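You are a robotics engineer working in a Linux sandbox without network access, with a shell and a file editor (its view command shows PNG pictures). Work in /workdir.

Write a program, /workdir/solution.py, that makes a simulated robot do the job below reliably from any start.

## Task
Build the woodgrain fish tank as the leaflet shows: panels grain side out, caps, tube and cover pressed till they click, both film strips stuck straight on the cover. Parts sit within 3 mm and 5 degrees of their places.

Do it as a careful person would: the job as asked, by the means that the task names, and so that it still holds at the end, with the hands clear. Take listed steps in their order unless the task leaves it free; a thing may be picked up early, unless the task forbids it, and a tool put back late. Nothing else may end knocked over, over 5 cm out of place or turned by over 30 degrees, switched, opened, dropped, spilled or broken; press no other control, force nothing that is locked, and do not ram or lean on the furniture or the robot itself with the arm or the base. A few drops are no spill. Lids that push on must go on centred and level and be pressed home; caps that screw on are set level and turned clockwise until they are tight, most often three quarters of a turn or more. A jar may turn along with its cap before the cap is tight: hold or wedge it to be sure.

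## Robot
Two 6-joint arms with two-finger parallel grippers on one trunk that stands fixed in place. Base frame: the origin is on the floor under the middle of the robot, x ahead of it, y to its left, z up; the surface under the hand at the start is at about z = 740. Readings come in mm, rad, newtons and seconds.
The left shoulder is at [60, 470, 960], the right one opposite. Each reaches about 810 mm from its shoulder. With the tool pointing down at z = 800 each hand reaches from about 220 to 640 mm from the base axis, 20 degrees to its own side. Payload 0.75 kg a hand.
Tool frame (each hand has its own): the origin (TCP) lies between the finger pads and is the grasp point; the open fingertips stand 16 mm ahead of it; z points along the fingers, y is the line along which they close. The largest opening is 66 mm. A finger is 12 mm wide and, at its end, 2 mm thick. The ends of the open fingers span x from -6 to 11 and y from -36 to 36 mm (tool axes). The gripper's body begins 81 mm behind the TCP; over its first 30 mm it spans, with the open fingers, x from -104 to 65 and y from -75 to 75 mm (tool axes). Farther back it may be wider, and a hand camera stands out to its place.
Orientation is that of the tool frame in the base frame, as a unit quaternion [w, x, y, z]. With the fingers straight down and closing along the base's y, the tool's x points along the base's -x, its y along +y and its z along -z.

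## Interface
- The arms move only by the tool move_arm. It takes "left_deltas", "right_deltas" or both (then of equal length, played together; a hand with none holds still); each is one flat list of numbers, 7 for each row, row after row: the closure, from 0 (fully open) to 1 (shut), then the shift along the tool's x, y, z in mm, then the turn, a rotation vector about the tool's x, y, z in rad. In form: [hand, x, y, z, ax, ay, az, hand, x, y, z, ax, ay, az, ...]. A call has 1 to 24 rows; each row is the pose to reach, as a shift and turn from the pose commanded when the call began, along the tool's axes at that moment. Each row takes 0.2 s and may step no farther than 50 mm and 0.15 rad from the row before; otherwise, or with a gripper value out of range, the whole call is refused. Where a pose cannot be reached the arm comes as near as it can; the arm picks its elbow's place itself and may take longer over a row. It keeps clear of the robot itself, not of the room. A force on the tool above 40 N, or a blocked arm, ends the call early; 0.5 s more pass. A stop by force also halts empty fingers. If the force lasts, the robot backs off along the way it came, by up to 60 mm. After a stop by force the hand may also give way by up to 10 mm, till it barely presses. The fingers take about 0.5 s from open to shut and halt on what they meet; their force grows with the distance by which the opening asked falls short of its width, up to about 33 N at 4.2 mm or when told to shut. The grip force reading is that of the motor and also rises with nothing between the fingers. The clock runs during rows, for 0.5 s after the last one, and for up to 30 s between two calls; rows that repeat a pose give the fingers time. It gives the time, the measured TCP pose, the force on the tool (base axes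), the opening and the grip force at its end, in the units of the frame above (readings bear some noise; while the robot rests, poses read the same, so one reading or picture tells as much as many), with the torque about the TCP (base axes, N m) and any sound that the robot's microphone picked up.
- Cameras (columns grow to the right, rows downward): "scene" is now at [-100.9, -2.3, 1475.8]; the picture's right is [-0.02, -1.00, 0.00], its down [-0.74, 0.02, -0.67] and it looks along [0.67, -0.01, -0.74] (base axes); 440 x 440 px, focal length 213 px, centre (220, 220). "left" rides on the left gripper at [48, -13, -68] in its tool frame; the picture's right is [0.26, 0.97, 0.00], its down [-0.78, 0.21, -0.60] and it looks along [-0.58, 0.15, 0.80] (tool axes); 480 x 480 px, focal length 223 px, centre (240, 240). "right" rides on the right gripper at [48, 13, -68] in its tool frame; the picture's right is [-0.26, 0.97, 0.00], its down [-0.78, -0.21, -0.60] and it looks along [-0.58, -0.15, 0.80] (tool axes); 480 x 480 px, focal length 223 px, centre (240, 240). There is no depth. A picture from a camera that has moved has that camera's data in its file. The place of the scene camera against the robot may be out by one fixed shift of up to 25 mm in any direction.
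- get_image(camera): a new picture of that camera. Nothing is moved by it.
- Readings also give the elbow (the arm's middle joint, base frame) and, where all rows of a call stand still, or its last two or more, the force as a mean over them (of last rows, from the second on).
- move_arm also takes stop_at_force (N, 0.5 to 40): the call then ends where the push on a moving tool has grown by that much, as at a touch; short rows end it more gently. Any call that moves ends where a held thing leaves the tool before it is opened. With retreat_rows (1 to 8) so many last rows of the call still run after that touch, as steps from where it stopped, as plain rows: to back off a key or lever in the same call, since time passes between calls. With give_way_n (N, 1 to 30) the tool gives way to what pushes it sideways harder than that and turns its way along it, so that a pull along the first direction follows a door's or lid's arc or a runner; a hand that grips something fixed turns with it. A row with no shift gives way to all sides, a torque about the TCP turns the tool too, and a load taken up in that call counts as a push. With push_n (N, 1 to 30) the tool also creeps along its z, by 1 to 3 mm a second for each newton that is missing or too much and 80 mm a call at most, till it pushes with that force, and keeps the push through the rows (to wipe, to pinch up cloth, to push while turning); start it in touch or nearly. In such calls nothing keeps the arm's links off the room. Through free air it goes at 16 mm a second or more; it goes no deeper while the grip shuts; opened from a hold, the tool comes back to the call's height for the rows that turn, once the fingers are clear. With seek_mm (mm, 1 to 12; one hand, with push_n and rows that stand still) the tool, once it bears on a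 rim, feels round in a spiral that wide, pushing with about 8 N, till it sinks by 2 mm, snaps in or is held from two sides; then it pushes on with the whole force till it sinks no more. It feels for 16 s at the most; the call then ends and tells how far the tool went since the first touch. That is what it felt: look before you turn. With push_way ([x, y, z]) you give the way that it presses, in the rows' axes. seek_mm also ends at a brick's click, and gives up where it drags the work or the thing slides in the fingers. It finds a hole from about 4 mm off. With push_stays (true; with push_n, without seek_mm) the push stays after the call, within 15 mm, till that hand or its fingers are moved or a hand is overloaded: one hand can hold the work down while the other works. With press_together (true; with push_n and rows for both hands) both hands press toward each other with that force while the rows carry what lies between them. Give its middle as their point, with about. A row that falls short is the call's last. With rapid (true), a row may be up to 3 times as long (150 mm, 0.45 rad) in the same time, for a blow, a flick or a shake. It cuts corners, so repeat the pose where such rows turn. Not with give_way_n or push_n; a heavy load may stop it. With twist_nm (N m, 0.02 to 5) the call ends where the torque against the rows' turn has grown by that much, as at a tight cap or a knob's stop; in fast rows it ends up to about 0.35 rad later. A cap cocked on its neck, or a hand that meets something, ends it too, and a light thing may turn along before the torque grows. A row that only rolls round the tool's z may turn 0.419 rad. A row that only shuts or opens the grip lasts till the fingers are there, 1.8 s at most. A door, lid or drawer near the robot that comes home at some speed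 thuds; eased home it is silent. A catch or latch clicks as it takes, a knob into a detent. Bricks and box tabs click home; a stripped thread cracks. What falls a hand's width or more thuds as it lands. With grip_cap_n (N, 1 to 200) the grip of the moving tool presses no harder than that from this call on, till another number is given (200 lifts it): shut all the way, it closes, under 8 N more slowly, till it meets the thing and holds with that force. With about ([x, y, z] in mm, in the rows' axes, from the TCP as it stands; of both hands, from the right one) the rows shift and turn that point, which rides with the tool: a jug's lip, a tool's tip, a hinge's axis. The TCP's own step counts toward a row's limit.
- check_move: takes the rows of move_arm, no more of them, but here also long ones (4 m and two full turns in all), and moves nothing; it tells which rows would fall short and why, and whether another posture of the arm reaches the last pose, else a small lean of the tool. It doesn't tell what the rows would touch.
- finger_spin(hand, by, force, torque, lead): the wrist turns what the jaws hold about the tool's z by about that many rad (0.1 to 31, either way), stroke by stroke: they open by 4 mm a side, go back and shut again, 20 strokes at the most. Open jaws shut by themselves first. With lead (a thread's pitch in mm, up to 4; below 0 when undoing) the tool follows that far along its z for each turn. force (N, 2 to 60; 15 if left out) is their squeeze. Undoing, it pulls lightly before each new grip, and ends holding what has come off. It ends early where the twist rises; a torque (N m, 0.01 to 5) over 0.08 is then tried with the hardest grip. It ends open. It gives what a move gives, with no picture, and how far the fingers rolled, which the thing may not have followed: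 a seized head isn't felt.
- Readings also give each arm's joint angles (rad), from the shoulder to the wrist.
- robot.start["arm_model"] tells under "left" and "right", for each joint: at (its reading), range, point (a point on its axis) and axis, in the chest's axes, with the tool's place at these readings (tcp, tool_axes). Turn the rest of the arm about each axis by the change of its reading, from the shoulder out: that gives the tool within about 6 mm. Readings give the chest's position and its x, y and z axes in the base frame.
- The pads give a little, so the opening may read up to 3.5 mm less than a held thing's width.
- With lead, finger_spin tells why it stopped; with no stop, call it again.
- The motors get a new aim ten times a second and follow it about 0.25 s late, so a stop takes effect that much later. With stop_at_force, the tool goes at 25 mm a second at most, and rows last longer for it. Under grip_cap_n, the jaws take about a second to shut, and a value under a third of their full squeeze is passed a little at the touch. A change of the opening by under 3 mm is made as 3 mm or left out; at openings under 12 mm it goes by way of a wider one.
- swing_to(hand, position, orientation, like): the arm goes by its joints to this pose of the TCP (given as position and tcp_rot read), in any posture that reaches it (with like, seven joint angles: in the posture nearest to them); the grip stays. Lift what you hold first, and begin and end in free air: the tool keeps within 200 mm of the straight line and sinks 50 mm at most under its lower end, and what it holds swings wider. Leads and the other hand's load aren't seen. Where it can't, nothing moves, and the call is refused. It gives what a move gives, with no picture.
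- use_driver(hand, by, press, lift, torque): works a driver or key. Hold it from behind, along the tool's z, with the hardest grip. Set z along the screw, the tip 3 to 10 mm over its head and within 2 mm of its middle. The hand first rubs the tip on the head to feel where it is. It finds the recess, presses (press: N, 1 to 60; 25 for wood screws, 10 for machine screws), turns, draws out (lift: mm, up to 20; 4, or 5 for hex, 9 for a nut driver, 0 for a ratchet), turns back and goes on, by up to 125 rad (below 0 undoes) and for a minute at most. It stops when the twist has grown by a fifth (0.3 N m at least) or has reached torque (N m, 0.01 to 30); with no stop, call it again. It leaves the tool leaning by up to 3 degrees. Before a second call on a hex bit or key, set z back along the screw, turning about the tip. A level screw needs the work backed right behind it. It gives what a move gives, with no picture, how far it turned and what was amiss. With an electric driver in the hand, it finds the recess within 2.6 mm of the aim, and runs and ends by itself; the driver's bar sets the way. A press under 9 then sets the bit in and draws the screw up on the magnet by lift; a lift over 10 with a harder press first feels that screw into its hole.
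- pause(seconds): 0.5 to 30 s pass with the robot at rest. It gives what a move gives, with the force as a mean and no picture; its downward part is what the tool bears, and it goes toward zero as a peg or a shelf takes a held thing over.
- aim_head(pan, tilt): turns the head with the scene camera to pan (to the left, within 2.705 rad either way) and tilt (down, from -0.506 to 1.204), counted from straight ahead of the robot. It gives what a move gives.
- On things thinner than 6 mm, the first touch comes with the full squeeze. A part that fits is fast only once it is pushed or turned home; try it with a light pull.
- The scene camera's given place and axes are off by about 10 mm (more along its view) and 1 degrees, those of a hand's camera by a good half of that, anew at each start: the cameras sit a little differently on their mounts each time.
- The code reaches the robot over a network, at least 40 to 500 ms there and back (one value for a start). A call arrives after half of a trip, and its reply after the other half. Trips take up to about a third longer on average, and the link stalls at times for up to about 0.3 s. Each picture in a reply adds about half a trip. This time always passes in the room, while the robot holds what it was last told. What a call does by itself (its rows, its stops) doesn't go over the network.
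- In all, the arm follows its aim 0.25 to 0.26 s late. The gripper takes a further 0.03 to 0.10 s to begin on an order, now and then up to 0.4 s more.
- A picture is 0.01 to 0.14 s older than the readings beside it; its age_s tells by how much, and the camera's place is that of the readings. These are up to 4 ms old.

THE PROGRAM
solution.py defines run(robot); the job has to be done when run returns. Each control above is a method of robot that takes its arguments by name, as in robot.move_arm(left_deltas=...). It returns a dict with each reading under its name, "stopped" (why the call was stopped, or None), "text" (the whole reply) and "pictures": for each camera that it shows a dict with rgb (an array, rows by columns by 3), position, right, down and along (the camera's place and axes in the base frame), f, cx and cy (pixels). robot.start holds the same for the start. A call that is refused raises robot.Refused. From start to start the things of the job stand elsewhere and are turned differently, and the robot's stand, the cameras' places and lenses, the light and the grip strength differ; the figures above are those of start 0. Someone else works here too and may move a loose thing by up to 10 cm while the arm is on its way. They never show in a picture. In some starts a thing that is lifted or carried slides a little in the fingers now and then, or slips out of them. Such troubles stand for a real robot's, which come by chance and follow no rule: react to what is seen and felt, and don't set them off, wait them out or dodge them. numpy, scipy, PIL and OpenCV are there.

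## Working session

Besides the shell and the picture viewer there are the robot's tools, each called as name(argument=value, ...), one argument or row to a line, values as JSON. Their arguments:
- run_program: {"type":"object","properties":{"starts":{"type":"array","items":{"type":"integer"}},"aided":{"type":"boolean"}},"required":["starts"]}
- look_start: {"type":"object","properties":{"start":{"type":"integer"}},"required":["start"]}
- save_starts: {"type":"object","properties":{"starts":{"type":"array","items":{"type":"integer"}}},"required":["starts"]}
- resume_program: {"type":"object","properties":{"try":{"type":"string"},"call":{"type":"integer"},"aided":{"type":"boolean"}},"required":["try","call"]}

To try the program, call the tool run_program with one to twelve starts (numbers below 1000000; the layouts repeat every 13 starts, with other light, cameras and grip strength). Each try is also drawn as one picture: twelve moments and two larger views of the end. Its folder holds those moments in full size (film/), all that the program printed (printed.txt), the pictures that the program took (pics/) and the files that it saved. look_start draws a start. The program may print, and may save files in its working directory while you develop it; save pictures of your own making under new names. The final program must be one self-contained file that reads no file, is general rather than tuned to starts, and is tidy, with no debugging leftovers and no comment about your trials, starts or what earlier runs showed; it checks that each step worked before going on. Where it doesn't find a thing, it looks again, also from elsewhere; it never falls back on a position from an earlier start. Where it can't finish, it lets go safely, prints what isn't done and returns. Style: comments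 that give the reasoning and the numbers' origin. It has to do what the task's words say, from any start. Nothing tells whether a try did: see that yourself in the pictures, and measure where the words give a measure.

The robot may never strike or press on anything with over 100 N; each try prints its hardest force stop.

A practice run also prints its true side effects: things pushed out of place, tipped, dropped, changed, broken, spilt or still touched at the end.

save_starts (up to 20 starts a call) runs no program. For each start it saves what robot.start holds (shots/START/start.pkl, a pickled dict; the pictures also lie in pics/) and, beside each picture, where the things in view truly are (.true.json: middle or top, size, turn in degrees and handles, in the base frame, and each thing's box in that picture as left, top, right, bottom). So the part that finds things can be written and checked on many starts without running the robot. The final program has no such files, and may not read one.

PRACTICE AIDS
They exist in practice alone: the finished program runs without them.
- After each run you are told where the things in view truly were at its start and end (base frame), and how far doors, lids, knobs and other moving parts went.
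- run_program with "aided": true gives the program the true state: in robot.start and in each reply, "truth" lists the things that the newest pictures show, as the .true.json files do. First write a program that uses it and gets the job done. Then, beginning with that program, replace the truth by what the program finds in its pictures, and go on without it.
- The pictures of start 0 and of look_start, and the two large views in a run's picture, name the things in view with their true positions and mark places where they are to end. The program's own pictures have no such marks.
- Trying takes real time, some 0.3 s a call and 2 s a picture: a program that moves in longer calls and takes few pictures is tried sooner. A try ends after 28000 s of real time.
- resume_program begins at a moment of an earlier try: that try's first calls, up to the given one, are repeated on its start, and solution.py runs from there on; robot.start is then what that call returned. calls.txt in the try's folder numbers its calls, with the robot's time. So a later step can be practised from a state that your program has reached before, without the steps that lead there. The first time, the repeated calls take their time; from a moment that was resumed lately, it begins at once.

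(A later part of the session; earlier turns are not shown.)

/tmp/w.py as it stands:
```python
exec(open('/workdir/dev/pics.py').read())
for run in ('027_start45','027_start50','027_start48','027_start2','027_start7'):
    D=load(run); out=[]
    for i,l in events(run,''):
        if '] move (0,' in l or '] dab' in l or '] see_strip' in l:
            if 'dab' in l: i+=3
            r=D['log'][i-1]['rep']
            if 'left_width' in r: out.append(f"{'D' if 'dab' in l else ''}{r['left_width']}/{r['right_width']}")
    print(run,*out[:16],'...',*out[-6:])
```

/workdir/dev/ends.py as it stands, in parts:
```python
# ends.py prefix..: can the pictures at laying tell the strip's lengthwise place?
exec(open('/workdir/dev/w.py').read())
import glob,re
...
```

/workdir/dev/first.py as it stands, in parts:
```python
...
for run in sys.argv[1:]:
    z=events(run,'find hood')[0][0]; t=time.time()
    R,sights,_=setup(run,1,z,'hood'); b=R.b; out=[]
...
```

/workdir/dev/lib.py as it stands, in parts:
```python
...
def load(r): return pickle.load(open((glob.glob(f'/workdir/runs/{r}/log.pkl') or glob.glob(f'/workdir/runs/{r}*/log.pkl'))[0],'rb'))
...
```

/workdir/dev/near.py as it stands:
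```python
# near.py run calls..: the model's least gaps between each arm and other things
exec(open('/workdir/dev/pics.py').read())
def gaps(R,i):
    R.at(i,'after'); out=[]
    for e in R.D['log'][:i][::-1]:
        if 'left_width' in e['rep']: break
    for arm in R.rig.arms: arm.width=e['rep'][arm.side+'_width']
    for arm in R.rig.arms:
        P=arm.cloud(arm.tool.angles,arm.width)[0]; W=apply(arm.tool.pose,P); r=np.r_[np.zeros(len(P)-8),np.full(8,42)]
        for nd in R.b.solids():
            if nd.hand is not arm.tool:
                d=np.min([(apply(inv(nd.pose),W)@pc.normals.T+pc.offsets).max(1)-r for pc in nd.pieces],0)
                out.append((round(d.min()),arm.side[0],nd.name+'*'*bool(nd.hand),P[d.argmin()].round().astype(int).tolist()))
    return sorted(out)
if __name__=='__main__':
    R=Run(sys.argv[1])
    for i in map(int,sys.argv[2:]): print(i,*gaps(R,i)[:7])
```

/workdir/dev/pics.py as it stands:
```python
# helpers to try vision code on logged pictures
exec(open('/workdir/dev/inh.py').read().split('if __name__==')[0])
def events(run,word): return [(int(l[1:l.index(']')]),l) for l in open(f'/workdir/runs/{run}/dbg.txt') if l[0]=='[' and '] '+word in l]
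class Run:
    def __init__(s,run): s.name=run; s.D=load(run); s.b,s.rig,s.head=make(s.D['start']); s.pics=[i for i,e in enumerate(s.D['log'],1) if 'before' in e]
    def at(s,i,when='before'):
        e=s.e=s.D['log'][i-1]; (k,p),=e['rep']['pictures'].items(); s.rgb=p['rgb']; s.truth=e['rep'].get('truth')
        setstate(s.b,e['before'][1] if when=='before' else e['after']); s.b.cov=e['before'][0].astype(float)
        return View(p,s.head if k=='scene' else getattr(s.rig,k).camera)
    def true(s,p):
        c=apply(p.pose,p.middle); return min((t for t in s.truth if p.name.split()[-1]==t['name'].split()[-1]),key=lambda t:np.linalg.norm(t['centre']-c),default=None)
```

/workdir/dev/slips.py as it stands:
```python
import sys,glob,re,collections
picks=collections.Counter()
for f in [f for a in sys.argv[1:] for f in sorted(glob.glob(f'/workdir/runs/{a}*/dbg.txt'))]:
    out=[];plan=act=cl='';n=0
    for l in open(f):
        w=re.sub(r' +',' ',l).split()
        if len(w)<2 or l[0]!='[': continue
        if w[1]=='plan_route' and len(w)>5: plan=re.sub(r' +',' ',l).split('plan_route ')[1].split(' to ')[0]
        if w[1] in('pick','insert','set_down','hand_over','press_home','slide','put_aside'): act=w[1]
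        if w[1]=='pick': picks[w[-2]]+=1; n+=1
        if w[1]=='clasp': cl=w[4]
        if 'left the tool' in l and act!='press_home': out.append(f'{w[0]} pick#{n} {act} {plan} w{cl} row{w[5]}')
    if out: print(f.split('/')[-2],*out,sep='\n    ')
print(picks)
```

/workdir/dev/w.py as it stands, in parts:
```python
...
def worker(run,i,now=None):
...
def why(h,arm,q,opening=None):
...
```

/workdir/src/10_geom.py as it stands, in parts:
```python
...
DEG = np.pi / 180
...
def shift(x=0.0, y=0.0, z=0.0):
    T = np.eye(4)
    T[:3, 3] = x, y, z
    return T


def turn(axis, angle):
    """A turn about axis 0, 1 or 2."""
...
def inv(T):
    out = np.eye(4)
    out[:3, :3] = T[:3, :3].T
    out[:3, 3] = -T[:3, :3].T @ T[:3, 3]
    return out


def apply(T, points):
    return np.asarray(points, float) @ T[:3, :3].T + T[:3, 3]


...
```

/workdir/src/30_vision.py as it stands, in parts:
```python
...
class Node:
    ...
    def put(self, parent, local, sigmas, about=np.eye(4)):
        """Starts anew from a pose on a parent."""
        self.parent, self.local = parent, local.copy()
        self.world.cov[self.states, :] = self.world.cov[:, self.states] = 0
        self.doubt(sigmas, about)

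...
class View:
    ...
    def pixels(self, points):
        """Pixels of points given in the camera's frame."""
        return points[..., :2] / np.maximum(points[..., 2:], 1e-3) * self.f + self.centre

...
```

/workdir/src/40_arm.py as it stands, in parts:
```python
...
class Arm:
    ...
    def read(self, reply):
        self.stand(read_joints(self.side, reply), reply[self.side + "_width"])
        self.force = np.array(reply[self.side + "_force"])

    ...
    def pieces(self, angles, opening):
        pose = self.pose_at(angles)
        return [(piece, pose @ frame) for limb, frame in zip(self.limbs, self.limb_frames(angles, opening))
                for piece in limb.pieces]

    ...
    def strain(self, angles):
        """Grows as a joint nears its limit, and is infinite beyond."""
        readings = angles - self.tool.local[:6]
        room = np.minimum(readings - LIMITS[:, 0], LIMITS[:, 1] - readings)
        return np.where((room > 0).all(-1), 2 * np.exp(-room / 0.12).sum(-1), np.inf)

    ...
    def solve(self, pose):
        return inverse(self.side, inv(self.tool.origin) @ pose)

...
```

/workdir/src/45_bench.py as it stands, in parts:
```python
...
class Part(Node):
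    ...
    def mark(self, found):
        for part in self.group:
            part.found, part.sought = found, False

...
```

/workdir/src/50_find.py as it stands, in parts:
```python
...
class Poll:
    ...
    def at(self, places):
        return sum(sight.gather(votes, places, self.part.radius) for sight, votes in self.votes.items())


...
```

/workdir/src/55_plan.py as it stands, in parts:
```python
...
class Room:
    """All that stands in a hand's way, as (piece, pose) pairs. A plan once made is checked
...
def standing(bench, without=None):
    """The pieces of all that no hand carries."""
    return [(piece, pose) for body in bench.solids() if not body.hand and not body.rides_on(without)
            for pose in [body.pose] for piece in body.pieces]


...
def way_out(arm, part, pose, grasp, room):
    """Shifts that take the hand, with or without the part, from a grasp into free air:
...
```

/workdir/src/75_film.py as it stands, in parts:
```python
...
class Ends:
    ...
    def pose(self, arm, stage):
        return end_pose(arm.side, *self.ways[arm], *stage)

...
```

```bash
cd /workdir && python dev/slips.py 02 03 04 | cut -c1-130 | paste -sd' ' | sed -E 's/ +/ /g; s/ (0[0-9][0-9]_start)/\n\1/g' | cut -c1-260; ls -d runs/0[234]* | sed 's/.*start//' | sort -un | wc -l; sed -E 's/ +/ /g' runs/040_start122/dbg.txt | sed -n '/^\[4[4-9]\]/,$p' | cut -c1-170 | head -40
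```

```text
027_start45 [474] pick#13 insert cover right 0.7 at [ -0. -22. 18.] dir [ 0. 0.7 -0.7] w55.1 row6
027_start51 [330] pick#7 insert cap right 0.6 at [-4. 4. 20.] dir [ 0.4 -0.4 -0.8] w14.6 row3
027_start7 [401] pick#12 pick cover right 0.5 at [ 0. -6. 17.] dir [ 0. 0.7 -0.7] w54.9 row7
029_start55 [405] pick#9 insert tank left 0.1 at [-58. 5. 109.] dir [ 0. -0.5 -0.9] w2.6 row6 [546] pick#13 insert cover right 0.7 at [ 0. -22. 17.] dir [-0. 0.7 -0.7] w55.1 row17
030_start53 [383] pick#0 w row12
032_start55 [430] pick#11 pick cap right 0.4 at [-3. -2. 19.] dir [ 0.3 0.2 -0.9] w14.5 row8
032_start57 [303] pick#9 pick cap right 1.6 at [-14. -5. 4.] dir [0.9 0.3 0.4] w14.8 row2
032_start65 [469] pick#12 pick cover right 0.4 at [ 0. -5. 18.] dir [ 0. 0.6 -0.8] w55.0 row6
033_start57 [631] pick#18 insert cover right 0.5 at [ 0. -5. 18.] dir [-0. 0.6 -0.8] w55.0 row24
033_start61 [443] pick#13 insert cover right 0.5 at [ 0. -21. 18.] dir [-0. 0.7 -0.7] w54.9 row5
034_start57 [356] pick#14 pick cap right 0.8 at [-14. 0. 12.] dir [ 0.9 0. -0.5] w13.3 row6 [404] pick#16 pick cap right 1.2 at [-13. 5. 12.] dir [ 0.8 -0.3 -0.5] w13.3 row3
034_start79 [373] pick#10 pick hood right 1.9 at [-36. 0. 28.] dir [ 0.7 0. -0.7] w43.2 row5
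035_start94 [478] pick#13 pick cover right 2.2 at [ 0. -36. 17.] dir [ 0. 0.7 -0.7] w55.1 row7 [501] pick#14 insert cover right 3.2 at [ -0. -51. 17.] dir [ 0. 0.7 -0.7] w55.2 row8
037_start112 [62] pick#1 pick long panel left 3.7 at [ 0. -46. 38.] dir [ 0. 0.6 -0.8] w2.7 row8
037_start113 [391] pick#12 pick cover right 1.5 at [ 0. -24. 12.] dir [ 0. 0.6 -0.8] w55.1 row5
040_start122 [51] pick#1 pick long panel left 2.3 at [ 0. -26. 36.] dir [ 0. 0.1 -1. ] w3.0 row7 Counter({'cap': 376, 'panel': 367, 'hood': 85, 'cover': 85, 'tube': 77, 'tank': 75})
87
[46] look l 0.90/504
[50] clasp True width 3.0 off [-0.6 0. 0.6 0. -0.1 0. ] 
[51] >> stopped in row 7 (left hand): the held thing left the tool; the commanded pose is now the measured one | 
[51] TROUBLE stopped on the way
[54] search
[55] look s 0.90/292 tank 0.59/39
[58] look l 0.96/925
[60] look l 0.98/563
[63] look r 0.99/804 long panel 0.67/15 short panel 0.62/8
[65] look r 0.97/593
[66] find long panel True [159. 135. -13. -2. 82. 2.] 36s
[66] plan_route long panel left 2.3 at [ 0. -26. 36.] dir [ 0. 0.1 -1. ] to [538. 99. 755.] 
[66] pick long panel left
[69] look l 0.83/373 tank 0.54/94
[71] clasp True width 3.0 off [ 0.6 0. 0.3 0. -0.1 0. ] 
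[73] look l 0.93/364 finger* 0.58/26 long panel* 1.00/110
[73] plan_route long panel left 0.7 at [ -0. -26. 37.] dir [ 0. 0.1 -1. ] to [539. 99. 757.] 
[73] insert left
[76] look l 0.87/326 finger* 0.42/12 long panel* 0.78/60 long panel 0.47/43
[78] look r 0.95/419 finger* 0.12/8 long panel* 1.00/65
[80] look l 0.83/316 finger* 0.36/11 long panel* 0.79/63 long panel(LOST) 0.28/46
[81] look r 0.96/407 finger* 0.30/10 long panel* 1.00/72
[83] look r 0.93/413 finger* 0.11/9 long panel* 0.87/69
[83] height 25.3 at [-0.1 0.2 23.5 -1. 0.3 0. ] +-1.5 
[85] push 3 tip [538.2 128.5 783.7] force [ 5.8 -5.2 12.7] 
[86] look r 0.95/341 finger* 0.40/10 long panel* 1.00/31
[86] height 0.4 at [ 0.3 1.1 0.3 -0.1 -0.1 -0.1] +-1.8 
[87] push 0.15 tip [537.6 128.4 784. ] force [ 0.8 -0.2 1.9] 
[90] look r 0.95/386
[90] SEATED [ 0.3 0.1 -0. -0. -0. -0.1]
[90] checkpoint
[90] ===== 3 advance long panel clock None
[90] search
[93] look s 0.88/265 tank 0.65/40 film strip 0.62/8
[96] look l 0.96/872
[98] look l 0.97/563
[101] look r 0.99/799
[103] look r 0.98/590
[104] find long panel True [160. 120. -13. -3. 82. 2.] 21s
[104] best_station [33.6 -9. 0.4] -> None 137s
```

```bash
cd /workdir && python dev/refind.py 040_start122 55 66 "long panel" v | cut -c1-170; python dev/ov.py 040_start122 3 420 55- 58- 60- 
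```

```text
1 (np.float64(3.3), np.float64(0.82)) [-51. 279.  27.] votes 2.58 0.79,0.82/97 0s
2 (np.float64(4.0), np.float64(0.89)) [220. 141.  -7.] votes 3.28 0.89,0.89/101 0.79,0.80/84 1s
2 (np.float64(3.9), np.float64(0.87)) [220. 138.  -7.] votes 3.37 0.89,0.87/98 0.80,0.82/82 1s
2 (np.float64(3.5), np.float64(0.85)) [217. 145.  -7.] votes 3.30 0.84,0.85/98 0.78,0.81/77 1s
3 None [213. 220.  -4.] votes 2.24 0.19,0.33/70 0.04,0.04/98 0.01,0.02/61 1s
12 (np.float64(2.2), np.float64(0.84)) [-53. 274.  30.] votes 2.88 0.78,0.84/90 0.72,0.83/98 0.62,0.77/95 3s
12 (np.float64(3.8), np.float64(0.88)) [200. 106.   5.] votes 3.93 0.90,0.88/108 0.81,0.82/116 0.66,0.65/144 3s
12 (np.float64(3.5), np.float64(0.89)) [200. 100.   5.] votes 3.99 0.88,0.89/106 0.53,0.56/172 0.51,0.59/167 3s
122 True [182. 136. -12.] x [ 0.1  0.  -1. ] y [-0.1  1.   0. ] true [([-52, 272, 28], 10)] 17s
```

View /workdir/v/a.png

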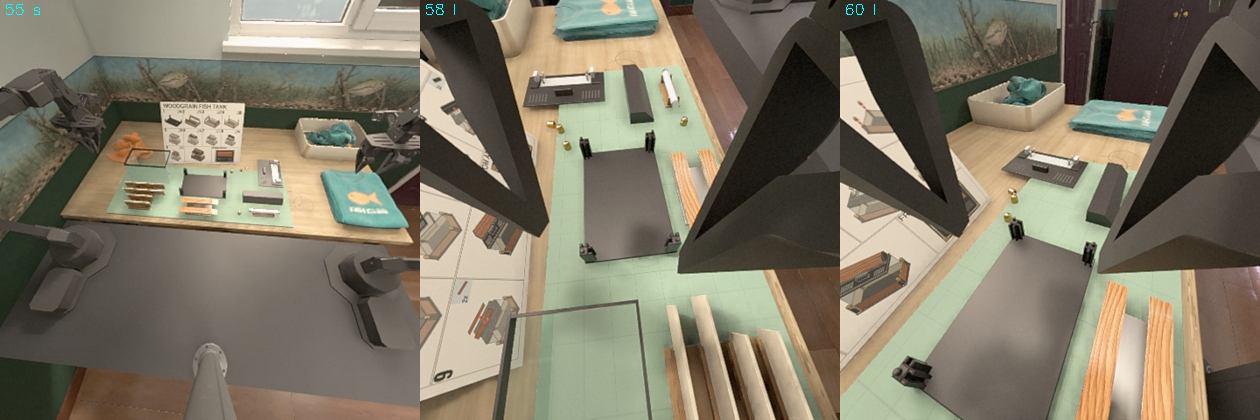

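```bash
cd /workdir && cat > /tmp/t.py <<'EOF'
exec(open('/workdir/dev/w.py').read())
rows=[]
for run in sys.argv[1:]:
    R=Run(run); z=events(run,'find hood')[0][0]; P=[p for p in R.pics if p<=z]; row=[]
    for i in [P[0]]+[P[k] for k in (3,6,7,11,12) if k<len(P)][:4]:
        v=R.at(i,'after'); b=R.b
        if i==P[0]: L=R.D['log'][P[2]-1]['after'][b.nodes.index(b.leaflet)][1]; b.leaflet.local=L; print(run,L[:3,3],np.degrees(np.arctan2(L[1,0],L[0,0])).round())
        im=np.ascontiguousarray(R.rgb[...,::-1]); T=inv(v.camera.pose)@b.leaflet.pose
        for a,c in itertools.combinations(b.leaflet.pieces[0].points,2):
            if (np.abs(a-c)>1).sum()==3 or (abs(a[1]-c[1])>1 and abs(a[0]-c[0])>1): continue
            Q=apply(T,np.linspace(a,c,200)); Q=Q[Q[:,2]>20]
            for u in v.pixels(Q): cv2.circle(im,tuple(np.clip(u,-99,999).astype(int).tolist()),1,(255,0,255),-1)
        if i==P[0]: im=im[60:240,130:310]
        row.append(cv2.resize(im,(280,280)))
    rows.append(np.hstack(row))
cv2.imwrite('/workdir/v/a.png',np.vstack(rows))
EOF
python /tmp/t.py 040_start122 040_start123 040_start139 040_start143
```

```text
040_start122 [333.6  30.1  -9. ] 0.0
040_start123 [333.6 -14.3  -9. ] 0.0
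040_start139 [306.9 101.   -9. ] -10.0
040_start143 [324.7  30.1  -9. ] 0.0
```

View /workdir/v/a.png

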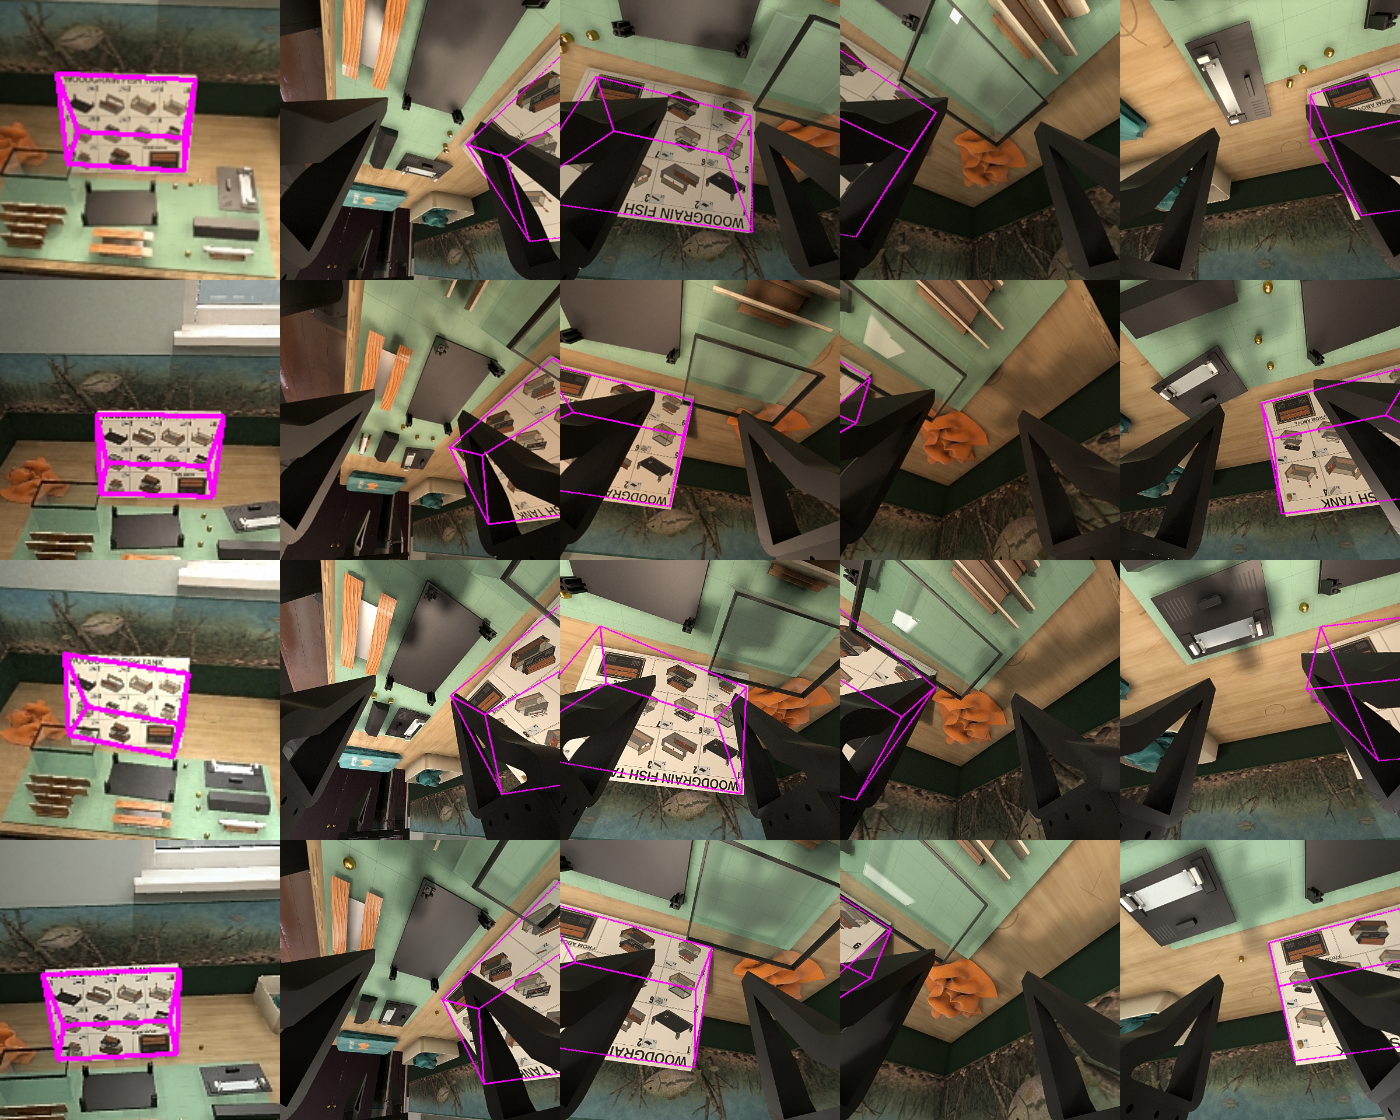

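View /tmp/row_122.png

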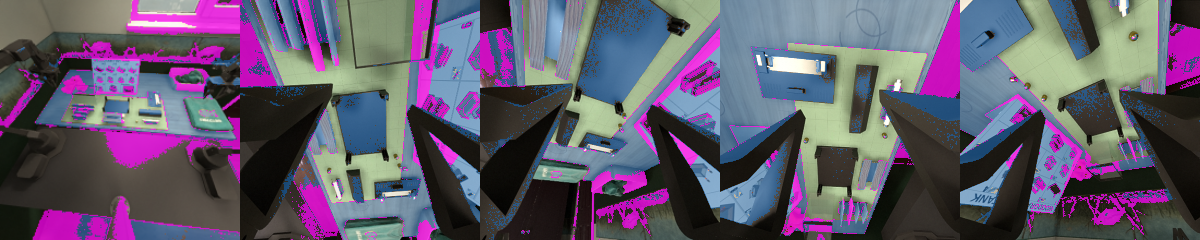

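```bash
cd /workdir && grep -n "def cloud" -A22 src/40_arm.py; grep -n "def strain" -A14 src/40_arm.py;  grep -n "def feels" -A4 src/40_arm.py; for s in 140 141 143 124; do echo == $s; grep -a -A400 DROP runs/040_start$s/dbg.txt | grep -av "height\|push\|best_st\|no hand" | sed -E 's/ +/ /g' | tail -n +9 | grep -av "look.*[0-9]$" | head -16 | cut -c1-180; done
```

```text
100:    def cloud(self, angles, opening):
101-        """The hand and forearm as points with margins, in the tool's frame."""
102-        points, margins = hand_points(self.side, round(opening))
103-        bone = apply(self.limb_frames(angles, opening)[3], np.outer(np.linspace(0, -FOREARM, 8), EZ))
104-        return np.vstack([points, bone]), np.r_[margins, np.full(len(bone), 50)]
105-
106-    def strain(self, angles):
107-        """Grows as a joint nears its limit, and is infinite beyond."""
108-        readings = angles - self.tool.local[:6]
109-        room = np.minimum(readings - LIMITS[:, 0], LIMITS[:, 1] - readings)
110-        return np.where((room > 0).all(-1), 2 * np.exp(-room / 0.12).sum(-1), np.inf)
111-
112-    def eased(self, angles):
113-        return np.clip(angles, *(LIMITS + [0.05, -0.05]).T + self.tool.local[:6])
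114-
115-    def solve(self, pose):
116-        return inverse(self.side, inv(self.tool.origin) @ pose)
117-
118-    def pose_at(self, angles):
119-        return self.tool.origin @ forward(self.side, angles)
120-
121-    def line(self, *goals, steps=0):
122-        """The path of straight moves through these poses, each in so many steps or as many as it needs."""
106:    def strain(self, angles):
107-        """Grows as a joint nears its limit, and is infinite beyond."""
108-        readings = angles - self.tool.local[:6]
109-        room = np.minimum(readings - LIMITS[:, 0], LIMITS[:, 1] - readings)
110-        return np.where((room > 0).all(-1), 2 * np.exp(-room / 0.12).sum(-1), np.inf)
111-
112-    def eased(self, angles):
113-        return np.clip(angles, *(LIMITS + [0.05, -0.05]).T + self.tool.local[:6])
114-
115-    def solve(self, pose):
116-        return inverse(self.side, inv(self.tool.origin) @ pose)
117-
118-    def pose_at(self, angles):
119-        return self.tool.origin @ forward(self.side, angles)
120-
91:    def feels(self, grasp):
92-        """Whether the shut fingers stand at the grasp's width; the pads give by up to 3.5 mm."""
93-        return max(grasp.width - 4.5, 0.3) < self.width < grasp.width + 2.5
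94-
95-    def pieces(self, angles, opening):
== 140
[152] find short panel True [-27. 116. 2. -61. -74. -61.] 2s
[152] plan_route short panel 
[152] plan_route short panel left 0.5 at [ 0. -24. 31.] dir [ 0. 0.7 -0.7] to [380. 80. 950.] + right 1.1 at [ 0. 29. 37.] dir [ 0. -0.4 -0.9] to [474. -66. 758.] 7s
[152] pick short panel left
[159] clasp True width 3.0 off [ 0.8 0. -0.6 0. 0.2 0. ] 
[161] plan_route short panel 
[161] plan_route short panel left 0.3 at [ -0. -25. 30.] dir [ 0. 0.7 -0.7] to [380. 80. 950.] + right 1.1 at [ 0. 29. 37.] dir [ 0. -0.4 -0.9] to [474. -67. 758.] 5s
[161] hand_over
[170] clasp True width 3.0 off [-0.4 0. 0.3 0. -0. 0. ] 
[173] plan_route short panel right 0.2 at [ 0. 29. 37.] dir [ 0. -0.4 -0.9] to [475. -67. 758.] 
[173] insert right
[191] SEATED [-0.4 0.1 0.1 0. 0. 0.1]
[191] checkpoint
[191] ===== 5 advance short panel clock None
[193] checkpoint
[193] ===== 6 retire clock 481.1
== 141
[66] find long panel False [ 59. 173. 165. -13. -2. -57.] 43s
[84] find long panel False [ 59. 173. 165. -13. -2. -57.] 68s
[84] plan_route long panel 
[84] plan_route long panel left 4.9 at [ 0. -94. 37.] dir [ 0. 0.8 -0.6] to [380. -80. 950.] + right 5.5 at [ 0. 61. 38.] dir [ 0. -0.6 -0.8] to [548. 42. 756.] 9s
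[84] pick long panel left
[90] clasp True width 3.0 off [ 0. 0. 0.7 0. -0.1 0. ] 
[92] search
[99] find long panel False [ 59. 173. 165. -13. -2. -57.] 41s
[108] find long panel True [ 272. -234. -14. -56. 68. 64.] 54s
[108] plan_route long panel 
[108] plan_route long panel left 1.4 at [ 0. -94. 38.] dir [ 0. 0.8 -0.6] to [380. -80. 950.] + right 4.5 at [ 0. 62. 38.] dir [ 0. -0.7 -0.7] to [548. 42. 755.] 6s
[108] hand_over
[117] clasp True width 3.0 off [-0.3 0. 0.4 0. 0. 0. ] 
[120] plan_route long panel right 3.8 at [ 0. 63. 38.] dir [ 0. -0.7 -0.7] to [548. 42. 755.] 
[120] insert right
[137] SEATED [ 0.1 0.1 -0. 0. 0.2 0.1]
== 143
[93] find long panel True [ 9. 161. 6. -5. -42. -3.] 19s
[93] plan_route long panel left 1.7 at [ 0. -19. 36.] dir [ 0. -0.1 -1. ] to [401. -11. 758.] 
[93] pick long panel left
[101] clasp False width 15.8 off [-16.3 147.3 32.2 103.5 93.4 27.9] 4s
[102] TROUBLE missed the long panel
[103] plan_route long panel left 2.9 at [ 0. -4. 36.] dir [ 0. -0.1 -1. ] to [401. -11. 759.] 
[103] pick long panel left
[106] TROUBLE the long panel has been moved
[108] search
[119] find long panel True [ 23. 164. 10. -4. -77. -3.] 4s
[119] plan_route long panel 
[119] plan_route long panel right 4.2 at [ 15. -92. 20.] dir [-0.7 0.7 0. ] to [380. 80. 950.] + left 0.3 at [ 0. 7. 34.] dir [ 0. -0.4 -0.9] to [401. -11. 759.] 13s
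[119] pick long panel right
[121] TROUBLE no room round the long panel
[122] plan_route long panel 
[122] plan_route long panel 5s
== 124
[69] find long panel False [ 34. 210. 160. -9. -7. -38.] 47s
[87] find long panel False [ 34. 210. 160. -9. -7. -38.] 53s
[87] plan_route long panel 
[87] plan_route long panel 2s
[87] shift_plinth [36.5 -9.6 2.6] 
[87] plan_route long panel 
[87] plan_route long panel 5s
[87] search
[98] find long panel True [ -34. 259. 16. 115. 0. -136.] 41s
[98] plan_route long panel 
[98] plan_route long panel 
[98] plan_route long panel 2s
[98] plan_route long panel 4s
[98] shift_plinth [36.5 -9.5 2.6] 
[98] plan_route long panel 
[98] plan_route long panel 
```

```bash
cd /workdir && grep -n "def hand_points" -B1 -A22 src/40_arm.py; cat > /tmp/t.py <<'EOF'
exec(open('/workdir/dev/w.py').read())
for run,i,z in (('040_start123',175,None),('040_start140',191,None)):
    h=worker(run,i); b=h.bench
    if run[-3:]=='123':
        p=next(p for p in b.panels if not p.found); p.mark(True); p.put(b.board,shift(-49,184,2)@turn(2,91*DEG)@turn(1,np.pi/2)@shift(z=-20),np.ones(6))
    p=next(p for p in b.panels if not p.seated); print(run,apply(p.local,p.middle),p.local[:3,:3].round(2).tolist(),len(p.grasps))
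    room=Room(standing(b,p)); n=0
    for arm in h.rig.arms:
        for g in p.grasps:
            if g.width<30: continue
            q=arm.solve(p.pose@g.pose); s=max(arm.strain(q),arm.strain(arm.solve(shift(z=p.rise)@p.pose@g.pose)))
            if np.isfinite(s) and (p.pose@g.pose)[2,2]<-.9 and n<14:
                n+=1; p.found=False; print(arm.side,g.pose[:3,3].round(),(p.pose@g.pose)[:3,2],f'{s:.1f}',way_out(arm,p,p.pose,g,room) is not None,why(h,arm,q,g.opening+2)[:2]); p.found=True
EOF
python /tmp/t.py | cut -c1-200
```

```text
52-@functools.lru_cache(None)
53:def hand_points(side, opening):
54-    """Points all over a hand, and the room that each needs: none at the fingertips, 6 mm at the palm."""
55-    # Behind its pad a finger looks set back, but it bumps into things as if it were flat.
56-    fingers = [skin(finger_shape(sign)[:2], 4) * [1, depth, 1] + [0, sign * opening / 2, 0] for sign in (1, -1) for depth in (0, 1)]
57-    roots = [skin(finger_shape(sign)[2:], 10) + [0, sign * opening / 2, 0] for sign in (1, -1)]
58-    points = np.vstack([*fingers, *roots, skin(palm_shape(side), 13)])
59-    points = points[np.unique(points // 2, axis=0, return_index=True)[1]]
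60-    return points, np.minimum(0.08 * (14 - points[:, 2]), 6)
61-
62-
63-class Arm:
64-    def __init__(self, world, side):
65-        self.side, self.tool, self.friction = side, Tool(world, side), Friction()
66-        # The mount as the task gives it: 15 degrees round the tool, leaning in by 36.7 degrees.
67-        mount = turn(2, -15 * DEG * SIDE[side]) @ shift(49.2, 0, -68) @ turn(1, -36.7 * DEG) @ turn(2, 90 * DEG)
68-        self.camera = Node(world, side, self.tool, mount)
69-        self.camera.doubt([4, 4, 5, 0.5, 0.5, 0.5])
70-        self.fingers = [Fixture(world, "finger", self.tool, pieces=finger_shape(sign)) for sign in (1, -1)]
71-        self.limbs = [*self.fingers, Fixture(world, "palm", self.tool, pieces=palm_shape(side)),
72-                      Fixture(world, "forearm", self.tool, pieces=forearm_shape())]
73-        self.aim, self.opening, self.width, self.force = None, OPEN, OPEN, np.zeros(3)
74-        self.held = self.grasp = None
75-        self.adrift = True  # the commanded pose, from which rows count, isn't known exactly
040_start123 [-49. 184.   2.] [[-0.0, -1.0, -0.02], [0.0, -0.02, 1.0], [-1.0, 0.0, 0.0]] 484
left [-15. -46.  20.] [ 0.4  0.  -0.9] 0.2 True [(0.5, 'board', [10, 29, 14]), (2.8, 'rack', [15, 42, -13])]
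left [-14. -47.  20.] [ 0.3  0.  -1. ] 0.1 True [(0.5, 'board', [10, 29, 14]), (3.1, 'tank', [-53, -23, -100])]
left [-13. -49.  20.] [ 0.1  0.  -1. ] 0.1 False [(-3.6, 'tank', [-44, -14, -100]), (0.5, 'board', [10, 29, 14])]
left [-12. -50.  20.] [ 0. -0. -1.] 0.1 False [(-7.5, 'tank', [-61, -14, -100]), (0.5, 'board', [10, -29, 14])]
left [-12. -51.  20.] [-0.1 -0.  -1. ] 0.2 False [(-7.4, 'tank', [-53, -14, -100]), (0.5, 'board', [0, -29, 14])]
left [-12. -52.  20.] [-0.3 -0.  -1. ] 0.4 False [(-7.4, 'tank', [-12, 29, -81]), (0.5, 'board', [0, -29, 14])]
left [-11. -52.  20.] [-0.4 -0.  -0.9] 1.2 False [(-7.1, 'tank', [-104, 42, -139]), (0.5, 'board', [0, -29, 14])]
left [-15. -44.  20.] [-0.4 -0.  -0.9] 0.9 False [(-6.7, 'tank', [11, -29, -81]), (0.5, 'board', [10, -29, 14])]
left [-14. -43.  20.] [-0.3 -0.  -1. ] 0.4 False [(-6.8, 'tank', [18, -34, -90]), (0.5, 'board', [10, -29, 14])]
left [-13. -41.  20.] [-0.1 -0.  -1. ] 0.2 False [(-7.3, 'tank', [29, 0, -100]), (0.5, 'board', [10, -29, 14])]
left [-12. -40.  20.] [ 0. -0. -1.] 0.1 False [(-3.8, 'tank', [47, -10, -63]), (0.5, 'board', [0, -29, 14])]
left [-12. -39.  20.] [ 0.1  0.  -1. ] 0.1 False [(-6.9, 'tank', [56, -26, -80]), (0.5, 'board', [0, -29, 14])]
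left [-12. -38.  20.] [ 0.3  0.  -1. ] 0.1 False [(-6.5, 'tank', [65, -18, -71]), (0.5, 'board', [0, -29, 14])]
left [-11. -38.  20.] [ 0.4  0.  -0.9] 0.2 True [(0.5, 'board', [0, -29, 14]), (2.4, 'tank', [65, -2, -63])]
040_start140 [-30.5 135.2   1.8] [[0.0, 0.98, -0.19], [-0.02, 0.19, 0.98], [1.0, 0.0, 0.02]] 484
left [ 15. -44.  20.] [ 0.4  0.1 -0.9] 0.1 False [(-2.1, 'film strip', [14, -42, -13]), (-0.3, 'board', [10, -29, 14])]
left [ 14. -43.  20.] [ 0.3  0.1 -1. ] 0.1 False [(-1.8, 'film strip', [15, -38, -11]), (-0.3, 'board', [10, -29, 14])]
left [ 13. -41.  20.] [ 0.1  0.  -1. ] 0.1 False [(-2.0, 'film strip', [14, -40, -10]), (-0.3, 'board', [10, -29, 14])]
left [ 12. -40.  20.] [-0.  0. -1.] 0.0 False [(-1.7, 'film strip', [8, -40, -9]), (-0.3, 'board', [10, -29, 14])]
left [ 12. -39.  20.] [-0.1 -0.  -1. ] 0.0 False [(-5.5, 'plinth', [-23, -34, -45]), (-4.3, 'tank', [-104, 42, -100])]
left [ 12. -38.  20.] [-0.3 -0.  -1. ] 0.0 False [(-7.3, 'plinth', [-18, -38, -38]), (-6.6, 'tank', [-85, 42, -113])]
left [ 11. -38.  20.] [-0.4 -0.1 -0.9] 0.1 False [(-8.1, 'plinth', [-12, -34, -36]), (-7.5, 'tank', [-87, 23, -100])]
left [ 15. -46.  20.] [-0.4 -0.1 -0.9] 0.1 False [(-8.0, 'plinth', [24, 34, -39]), (-5.9, 'long panel', [20, 52, -36])]
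left [ 14. -47.  20.] [-0.3 -0.  -1. ] 0.1 False [(-5.4, 'plinth', [26, 34, -42]), (-3.1, 'long panel', [26, 50, -42])]
left [ 13. -49.  20.] [-0.1 -0.  -1. ] 0.0 False [(-1.7, 'film strip', [0, 39, -8]), (-0.8, 'plinth', [26, 34, -42])]
left [ 12. -50.  20.] [-0.  0. -1.] 0.0 False [(-1.0, 'film strip', [0, 39, -8]), (-0.3, 'board', [0, 29, 14])]
left [ 12. -51.  20.] [ 0.1  0.  -1. ] 0.1 False [(-1.9, 'film strip', [-9, 39, -10]), (-0.3, 'board', [0, 29, 14])]
left [ 12. -52.  20.] [ 0.3  0.1 -1. ] 0.1 False [(-1.1, 'film strip', [-8, 40, -13]), (-0.3, 'board', [0, 29, 14])]
left [ 11. -52.  20.] [ 0.4  0.1 -0.9] 0.1 False [(-2.1, 'film strip', [-3, 40, -12]), (-0.3, 'board', [0, 29, 14])]
```

```bash
cd /workdir && for r in 027_start45 027_start7 029_start55 032_start65 033_start57 033_start61 035_start94 037_start113 038_start118 038_start120 040_start139; do echo "$r: $(grep -a "left the tool\|DROP cover\|find cover" runs/$r/dbg.txt | tail -n +2 | sed -E 's/ +/ /g; s/>> stopped in row ([0-9]+).*/slip\1/; s/find cover //' | tr '\n' ' ' | cut -c1-260) => $(head -1 runs/$r/printed.txt | cut -c1-50)"; done; python - <<'EOF'
import json,glob
for f in sorted(glob.glob('/workdir/shots/0/**/*.true.json',recursive=True)+glob.glob('/workdir/shots/0/*.true.json'))[:1]:
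    print([t for t in json.load(open(f)) if 'cover' in str(t)] if isinstance(json.load(open(f)),list) else str(json.load(open(f)))[:300])
EOF
```

```text
027_start45: [474] slip6  => .found and not part.seated}
027_start7: [401] slip7 [414] True [ -33. -300. -1. 0. -0. 1.]   => The fish tank is built.
029_start55: [405] slip6 [546] slip17 [559] False [ 47. -17. 235. 3. -5. 0.] 6s [577] False [ 47. -17. 235. 3. -5. 0.] 4s [588] False [ 47. -17. 235. 3. -5. 0.] 7s [606] False [ 47. -17. 235. 3. -5. 0.] 3s [617] False [ 47. -17. 235. 3. -5. 0.] 7s [635] False [ 47. -17. 23 => Gave up: a part isn't in sight. Not done: the cove
032_start65: [469] slip6 [483] True [ -45. -341. -0. 1. -0. 175.] 2s  => The fish tank is built.
033_start57: [631] slip24 [645] False [-185. -266. 330. -1. 1. 1.] 3s [663] False [-185. -266. 330. -1. 1. 1.] 3s [674] False [-185. -266. 330. -1. 1. 1.] 3s [692] False [-185. -266. 330. -1. 1. 1.] 3s [703] False [-185. -266. 330. -1. 1. 1.] 3s [721] False [-185. -266. 33 => Gave up: a part isn't in sight. Not done: the cove
033_start61: [443] slip5 [457] True [ 0. -301. -1. 0. 0. -4.]   => Gave up: no hand can take it there. Not done: layi
035_start94: [478] slip7 [492] True [ -37. -302. -0. 0. 0. -6.]  [501] slip8 [515] False [ 36. -244. 166. 1. -11. -3.] 3s [533] False [ 36. -244. 166. 1. -11. -3.] 3s [544] False [ 36. -244. 166. 1. -11. -3.] 3s [562] False [ 36. -244. 166. 1. -11. -3.] 3s [573] False [ 36 => Gave up: no hand can take it there. Not done: the 
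037_start113: [391] slip5 [405] True [ -31. -301. -0. 0. -0. -1.] 3s  => The fish tank is built.
038_start118: [508] DROP cover [ 553.8 -163.5 951.2] [522] True [ 46. -271. -1. 0. -1. 13.] 6s  => The fish tank is built.
038_start120: [475] DROP cover [ 500.4 -226.5 952.6] [489] True [ -41. -289. -0. 0. 0. -0.] 5s  => The fish tank is built.
040_start139: [430] DROP cover [ 436.9 -254. 892.3] [444] True [ -26. -301. 1. 1. -3. -1.]   => The fish tank is built.
{'time_s': 0.0, 'things': [{'name': 'fish tank plinth', 'centre': [509.0, 30.0, 777.0], 'size': [230.0, 150.0, 56.0], 'yaw': -90.0, 'tilt': 0, 'foot_top_z': [749.0, 805.0], 'box': [52, 164, 232, 275]}, {'name': 'long woodgrain panel', 'centre': [394.0, 280.0, 777.0], 'size': [201.0, 4.0, 40.0], 'yaw
```

```bash
cd /workdir && for r in 027_start45 029_start55 033_start57 035_start94; do echo $r $(ls runs/$r) $(ls runs/$r/pics 2>/dev/null | wc -l) $(ls runs/$r/pics 2>/dev/null | tail -3); done; python - <<'EOF'
import cv2,numpy as np
ims=[cv2.imread(f'/workdir/runs/{r}/film.png')[600:,100:540] for r in ('029_start55','033_start57','035_start94')]
cv2.imwrite('/workdir/v/a.png',np.hstack([cv2.resize(i[60:280,90:370],None,fx=1.7,fy=1.7,interpolation=cv2.INTER_CUBIC) for i in ims]))
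EOF
```

```text
027_start45 calls.txt ck122.pkl ck170.pkl ck198.pkl ck229.pkl ck260.pkl ck289.pkl ck29.pkl ck320.pkl ck348.pkl ck392.pkl ck418.pkl ck42.pkl ck443.pkl ck96.pkl dbg.txt film.png printed.txt solution.py 0
029_start55 calls.txt ck111.pkl ck137.pkl ck180.pkl ck209.pkl ck270.pkl ck29.pkl ck327.pkl ck351.pkl ck395.pkl ck40.pkl ck471.pkl ck504.pkl ck535.pkl ck664.pkl dbg.txt film.png printed.txt solution.py 0
033_start57 calls.txt ck136.pkl ck163.pkl ck192.pkl ck237.pkl ck29.pkl ck363.pkl ck43.pkl ck532.pkl ck559.pkl ck592.pkl ck620.pkl ck70.pkl ck808.pkl ck94.pkl dbg.txt film.png printed.txt solution.py 0
035_start94 calls.txt ck109.pkl ck151.pkl ck181.pkl ck239.pkl ck269.pkl ck29.pkl ck319.pkl ck366.pkl ck378.pkl ck410.pkl ck42.pkl ck441.pkl ck469.pkl ck620.pkl ck71.pkl dbg.txt film.png printed.txt solution.py 0
```

View /workdir/v/a.png

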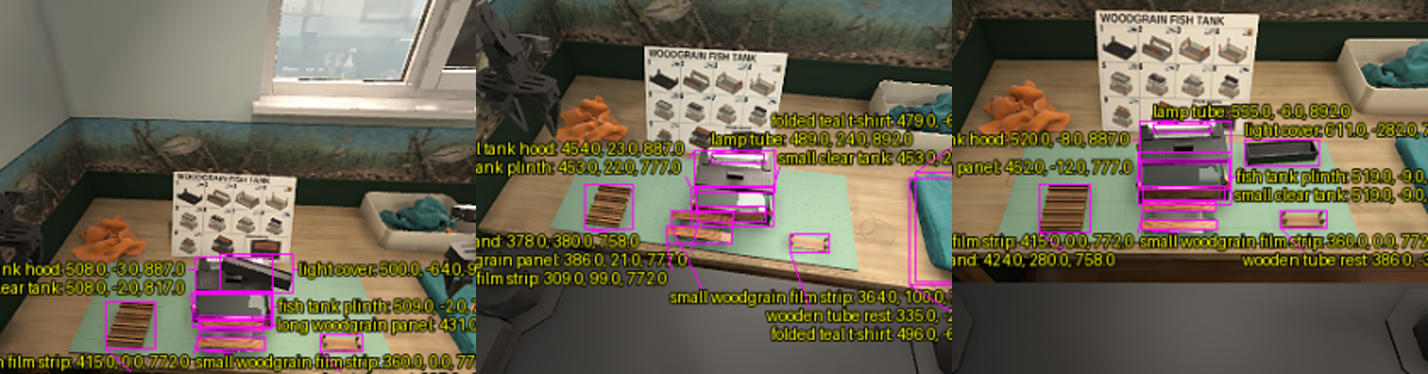

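```bash
cd /workdir && cat dev/creep.py | cut -c1-220; python dev/creep.py 037 2>&1 | tail -15 | cut -c1-220
```

```text
# creep.py name runs..: where the pad's spot lies on the held part, picture by picture
import sys
_a=sys.argv[1:]
exec(open('/workdir/dev/pics.py').read())
import glob
for f in [f for a in _a[1:] for f in sorted(glob.glob(f'/workdir/runs/{a}*/log.pkl'))]:
    R=Run(f.split('/')[-2]); out=[]; held=None
    for i in R.pics:
        R.at(i,'after'); p=next((p for p in R.b.parts if isinstance(p.parent,Tool) and _a[0] in p.name),None)
        if p is not held and p: out.append('|')
        held=p
        if p:
            t=apply(inv(p.local),TIP); tr=R.true(p); clock=next(e['rep']['clock'] for e in R.D['log'][:i][::-1] if 'clock' in e['rep'])
            if out[-1]=='|': t0=clock; out.append(f'y{t[1]:.0f}')
            out.append(f"{clock-t0:.0f}s:{t[2]:.1f}/{tr['tilt'] if tr else '?'}")
    print(R.name[4:],*out)
```

```bash
cd /workdir && python dev/creep.py cover 037 2>&1 | cut -c1-170; for n in tank hood tube; do python dev/creep.py $n 037_start11 2>&1 | cut -c1-150; done
```

```text
start105 | y-30 0s:8.4/0 8s:8.4/1 15s:8.4/1 18s:8.4/0 18s:8.4/0 23s:8.5/0 38s:8.6/0
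start106 | y-29 0s:8.1/0 6s:8.7/3 13s:8.7/3 16s:8.6/1 16s:8.6/0 20s:8.6/0 35s:8.7/0
start107 | y-15 0s:7.9/0 5s:8.0/1 10s:8.1/1 12s:8.1/0 12s:8.1/0 16s:8.2/0 30s:8.4/0
start108 | y-30 0s:7.9/0 6s:7.7/1 13s:7.7/0 16s:7.7/1 16s:7.7/1 20s:8.0/1 34s:8.3/0
start109 | y-29 0s:8.1/0 7s:8.0/1 16s:7.9/1 18s:8.0/1 18s:8.0/1 22s:8.4/0 35s:8.6/0
start110 | y-15 0s:8.4/1 6s:8.7/1 12s:8.6/1 15s:8.5/0 15s:8.5/0 20s:8.7/0 37s:8.8/0
start111 | y-15 0s:8.1/0 6s:8.2/1 10s:8.3/0 13s:8.2/0 13s:8.2/0 16s:8.8/0 30s:8.9/0
start112
start113 | y-30 0s:8.3/0 5s:8.2/1 10s:8.1/1 12s:8.2/0 12s:8.2/0 16s:8.2/0 29s:8.2/0
start115 | y-15 0s:8.0/0 13s:8.1/1 17s:8.0/1 19s:7.9/1 19s:8.0/1 23s:8.2/0 37s:8.1/0
start116 | y-30 0s:8.8/0 6s:8.6/1 11s:8.6/1 14s:8.6/0 14s:8.5/0 20s:8.6/0 36s:8.8/0
start117 | y-1 0s:7.8/1 12s:7.9/1 18s:7.8/1 21s:7.8/0 21s:7.8/0 25s:8.1/0 40s:8.1/0
start110 | y-0 0s:101.5/2 5s:103.5/3 14s:102.9/2 18s:102.8/3 18s:102.4/3 25s:102.1/0 30s:101.6/0
start111 | y-0 0s:99.6/2 4s:99.4/2 12s:99.4/2 14s:99.3/3 14s:99.3/3 21s:99.8/0 24s:99.6/0
start112
start113 | y0 0s:100.2/2 4s:100.0/2 11s:100.0/2 13s:99.9/4 13s:99.9/4 19s:100.8/1 23s:100.8/0
start115 | y0 0s:99.5/2 4s:99.3/2 11s:99.5/2 14s:99.4/4 14s:99.6/4 19s:99.6/1 23s:99.3/0
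start116 | y-0 0s:101.9/2 5s:102.2/2 10s:103.0/2 14s:103.0/3 14s:102.8/3 22s:103.6/1 27s:103.3/0
start117 | y0 0s:100.7/1 4s:100.5/2 12s:100.1/2 14s:100.0/4 14s:100.2/3 21s:100.8/1 25s:100.9/0
start110 | y0 0s:18.3/1 7s:18.4/0 | y0 0s:19.3/0 19s:19.4/0 26s:19.4/0 30s:19.5/0 30s:19.5/0 34s:20.1/0 51s:19.5/0 53s:19.4/0
start111 | y-1 0s:19.7/1 5s:19.7/1 15s:19.7/1 17s:19.8/1 17s:19.8/1 20s:20.2/0 34s:20.2/0 36s:20.2/0
start112
start113 | y-0 0s:19.6/0 4s:19.6/1 13s:19.6/1 15s:19.7/1 15s:19.6/0 18s:19.7/0 31s:19.5/0 33s:19.5/0
start115 | y0 0s:18.7/5 8s:18.7/0 | y-0 0s:19.8/0 5s:19.9/1 12s:19.9/1 14s:20.0/0 14s:20.0/0 17s:19.8/0 31s:19.3/0 33s:19.3/0
start116 | y-0 0s:18.9/6 22s:19.3/2 33s:19.3/2 37s:19.3/0 37s:19.3/0 41s:19.2/0 57s:18.8/0 59s:18.4/0
start117 | y-1 0s:18.1/0 11s:18.3/0 18s:18.2/0 21s:18.3/0 21s:18.2/0 24s:18.2/0 39s:17.8/0 41s:17.8/0
start110 | y1 0s:2.8/0 7s:3.2/1 13s:2.9/2 16s:3.0/5 16s:2.8/5 24s:2.7/2
start111 | y15 0s:3.5/2 7s:3.4/3 13s:3.3/3 15s:3.2/4 15s:3.2/4 21s:3.0/2
start112
start113 | y16 0s:3.8/0 7s:3.3/2 15s:2.4/2 17s:2.3/4 17s:2.0/4 23s:1.6/1
start115 | y15 0s:1.8/1 7s:1.0/0 12s:1.1/1 14s:1.1/3 14s:1.0/3 20s:0.9/1
start116 | y16 0s:4.3/1 8s:3.5/5 14s:3.7/5 17s:3.5/5 17s:3.4/5 24s:3.2/4
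start117 | y-0 0s:2.8/0 6s:1.7/2 11s:2.2/1 13s:2.2/4 13s:2.2/4 19s:2.1/0
```

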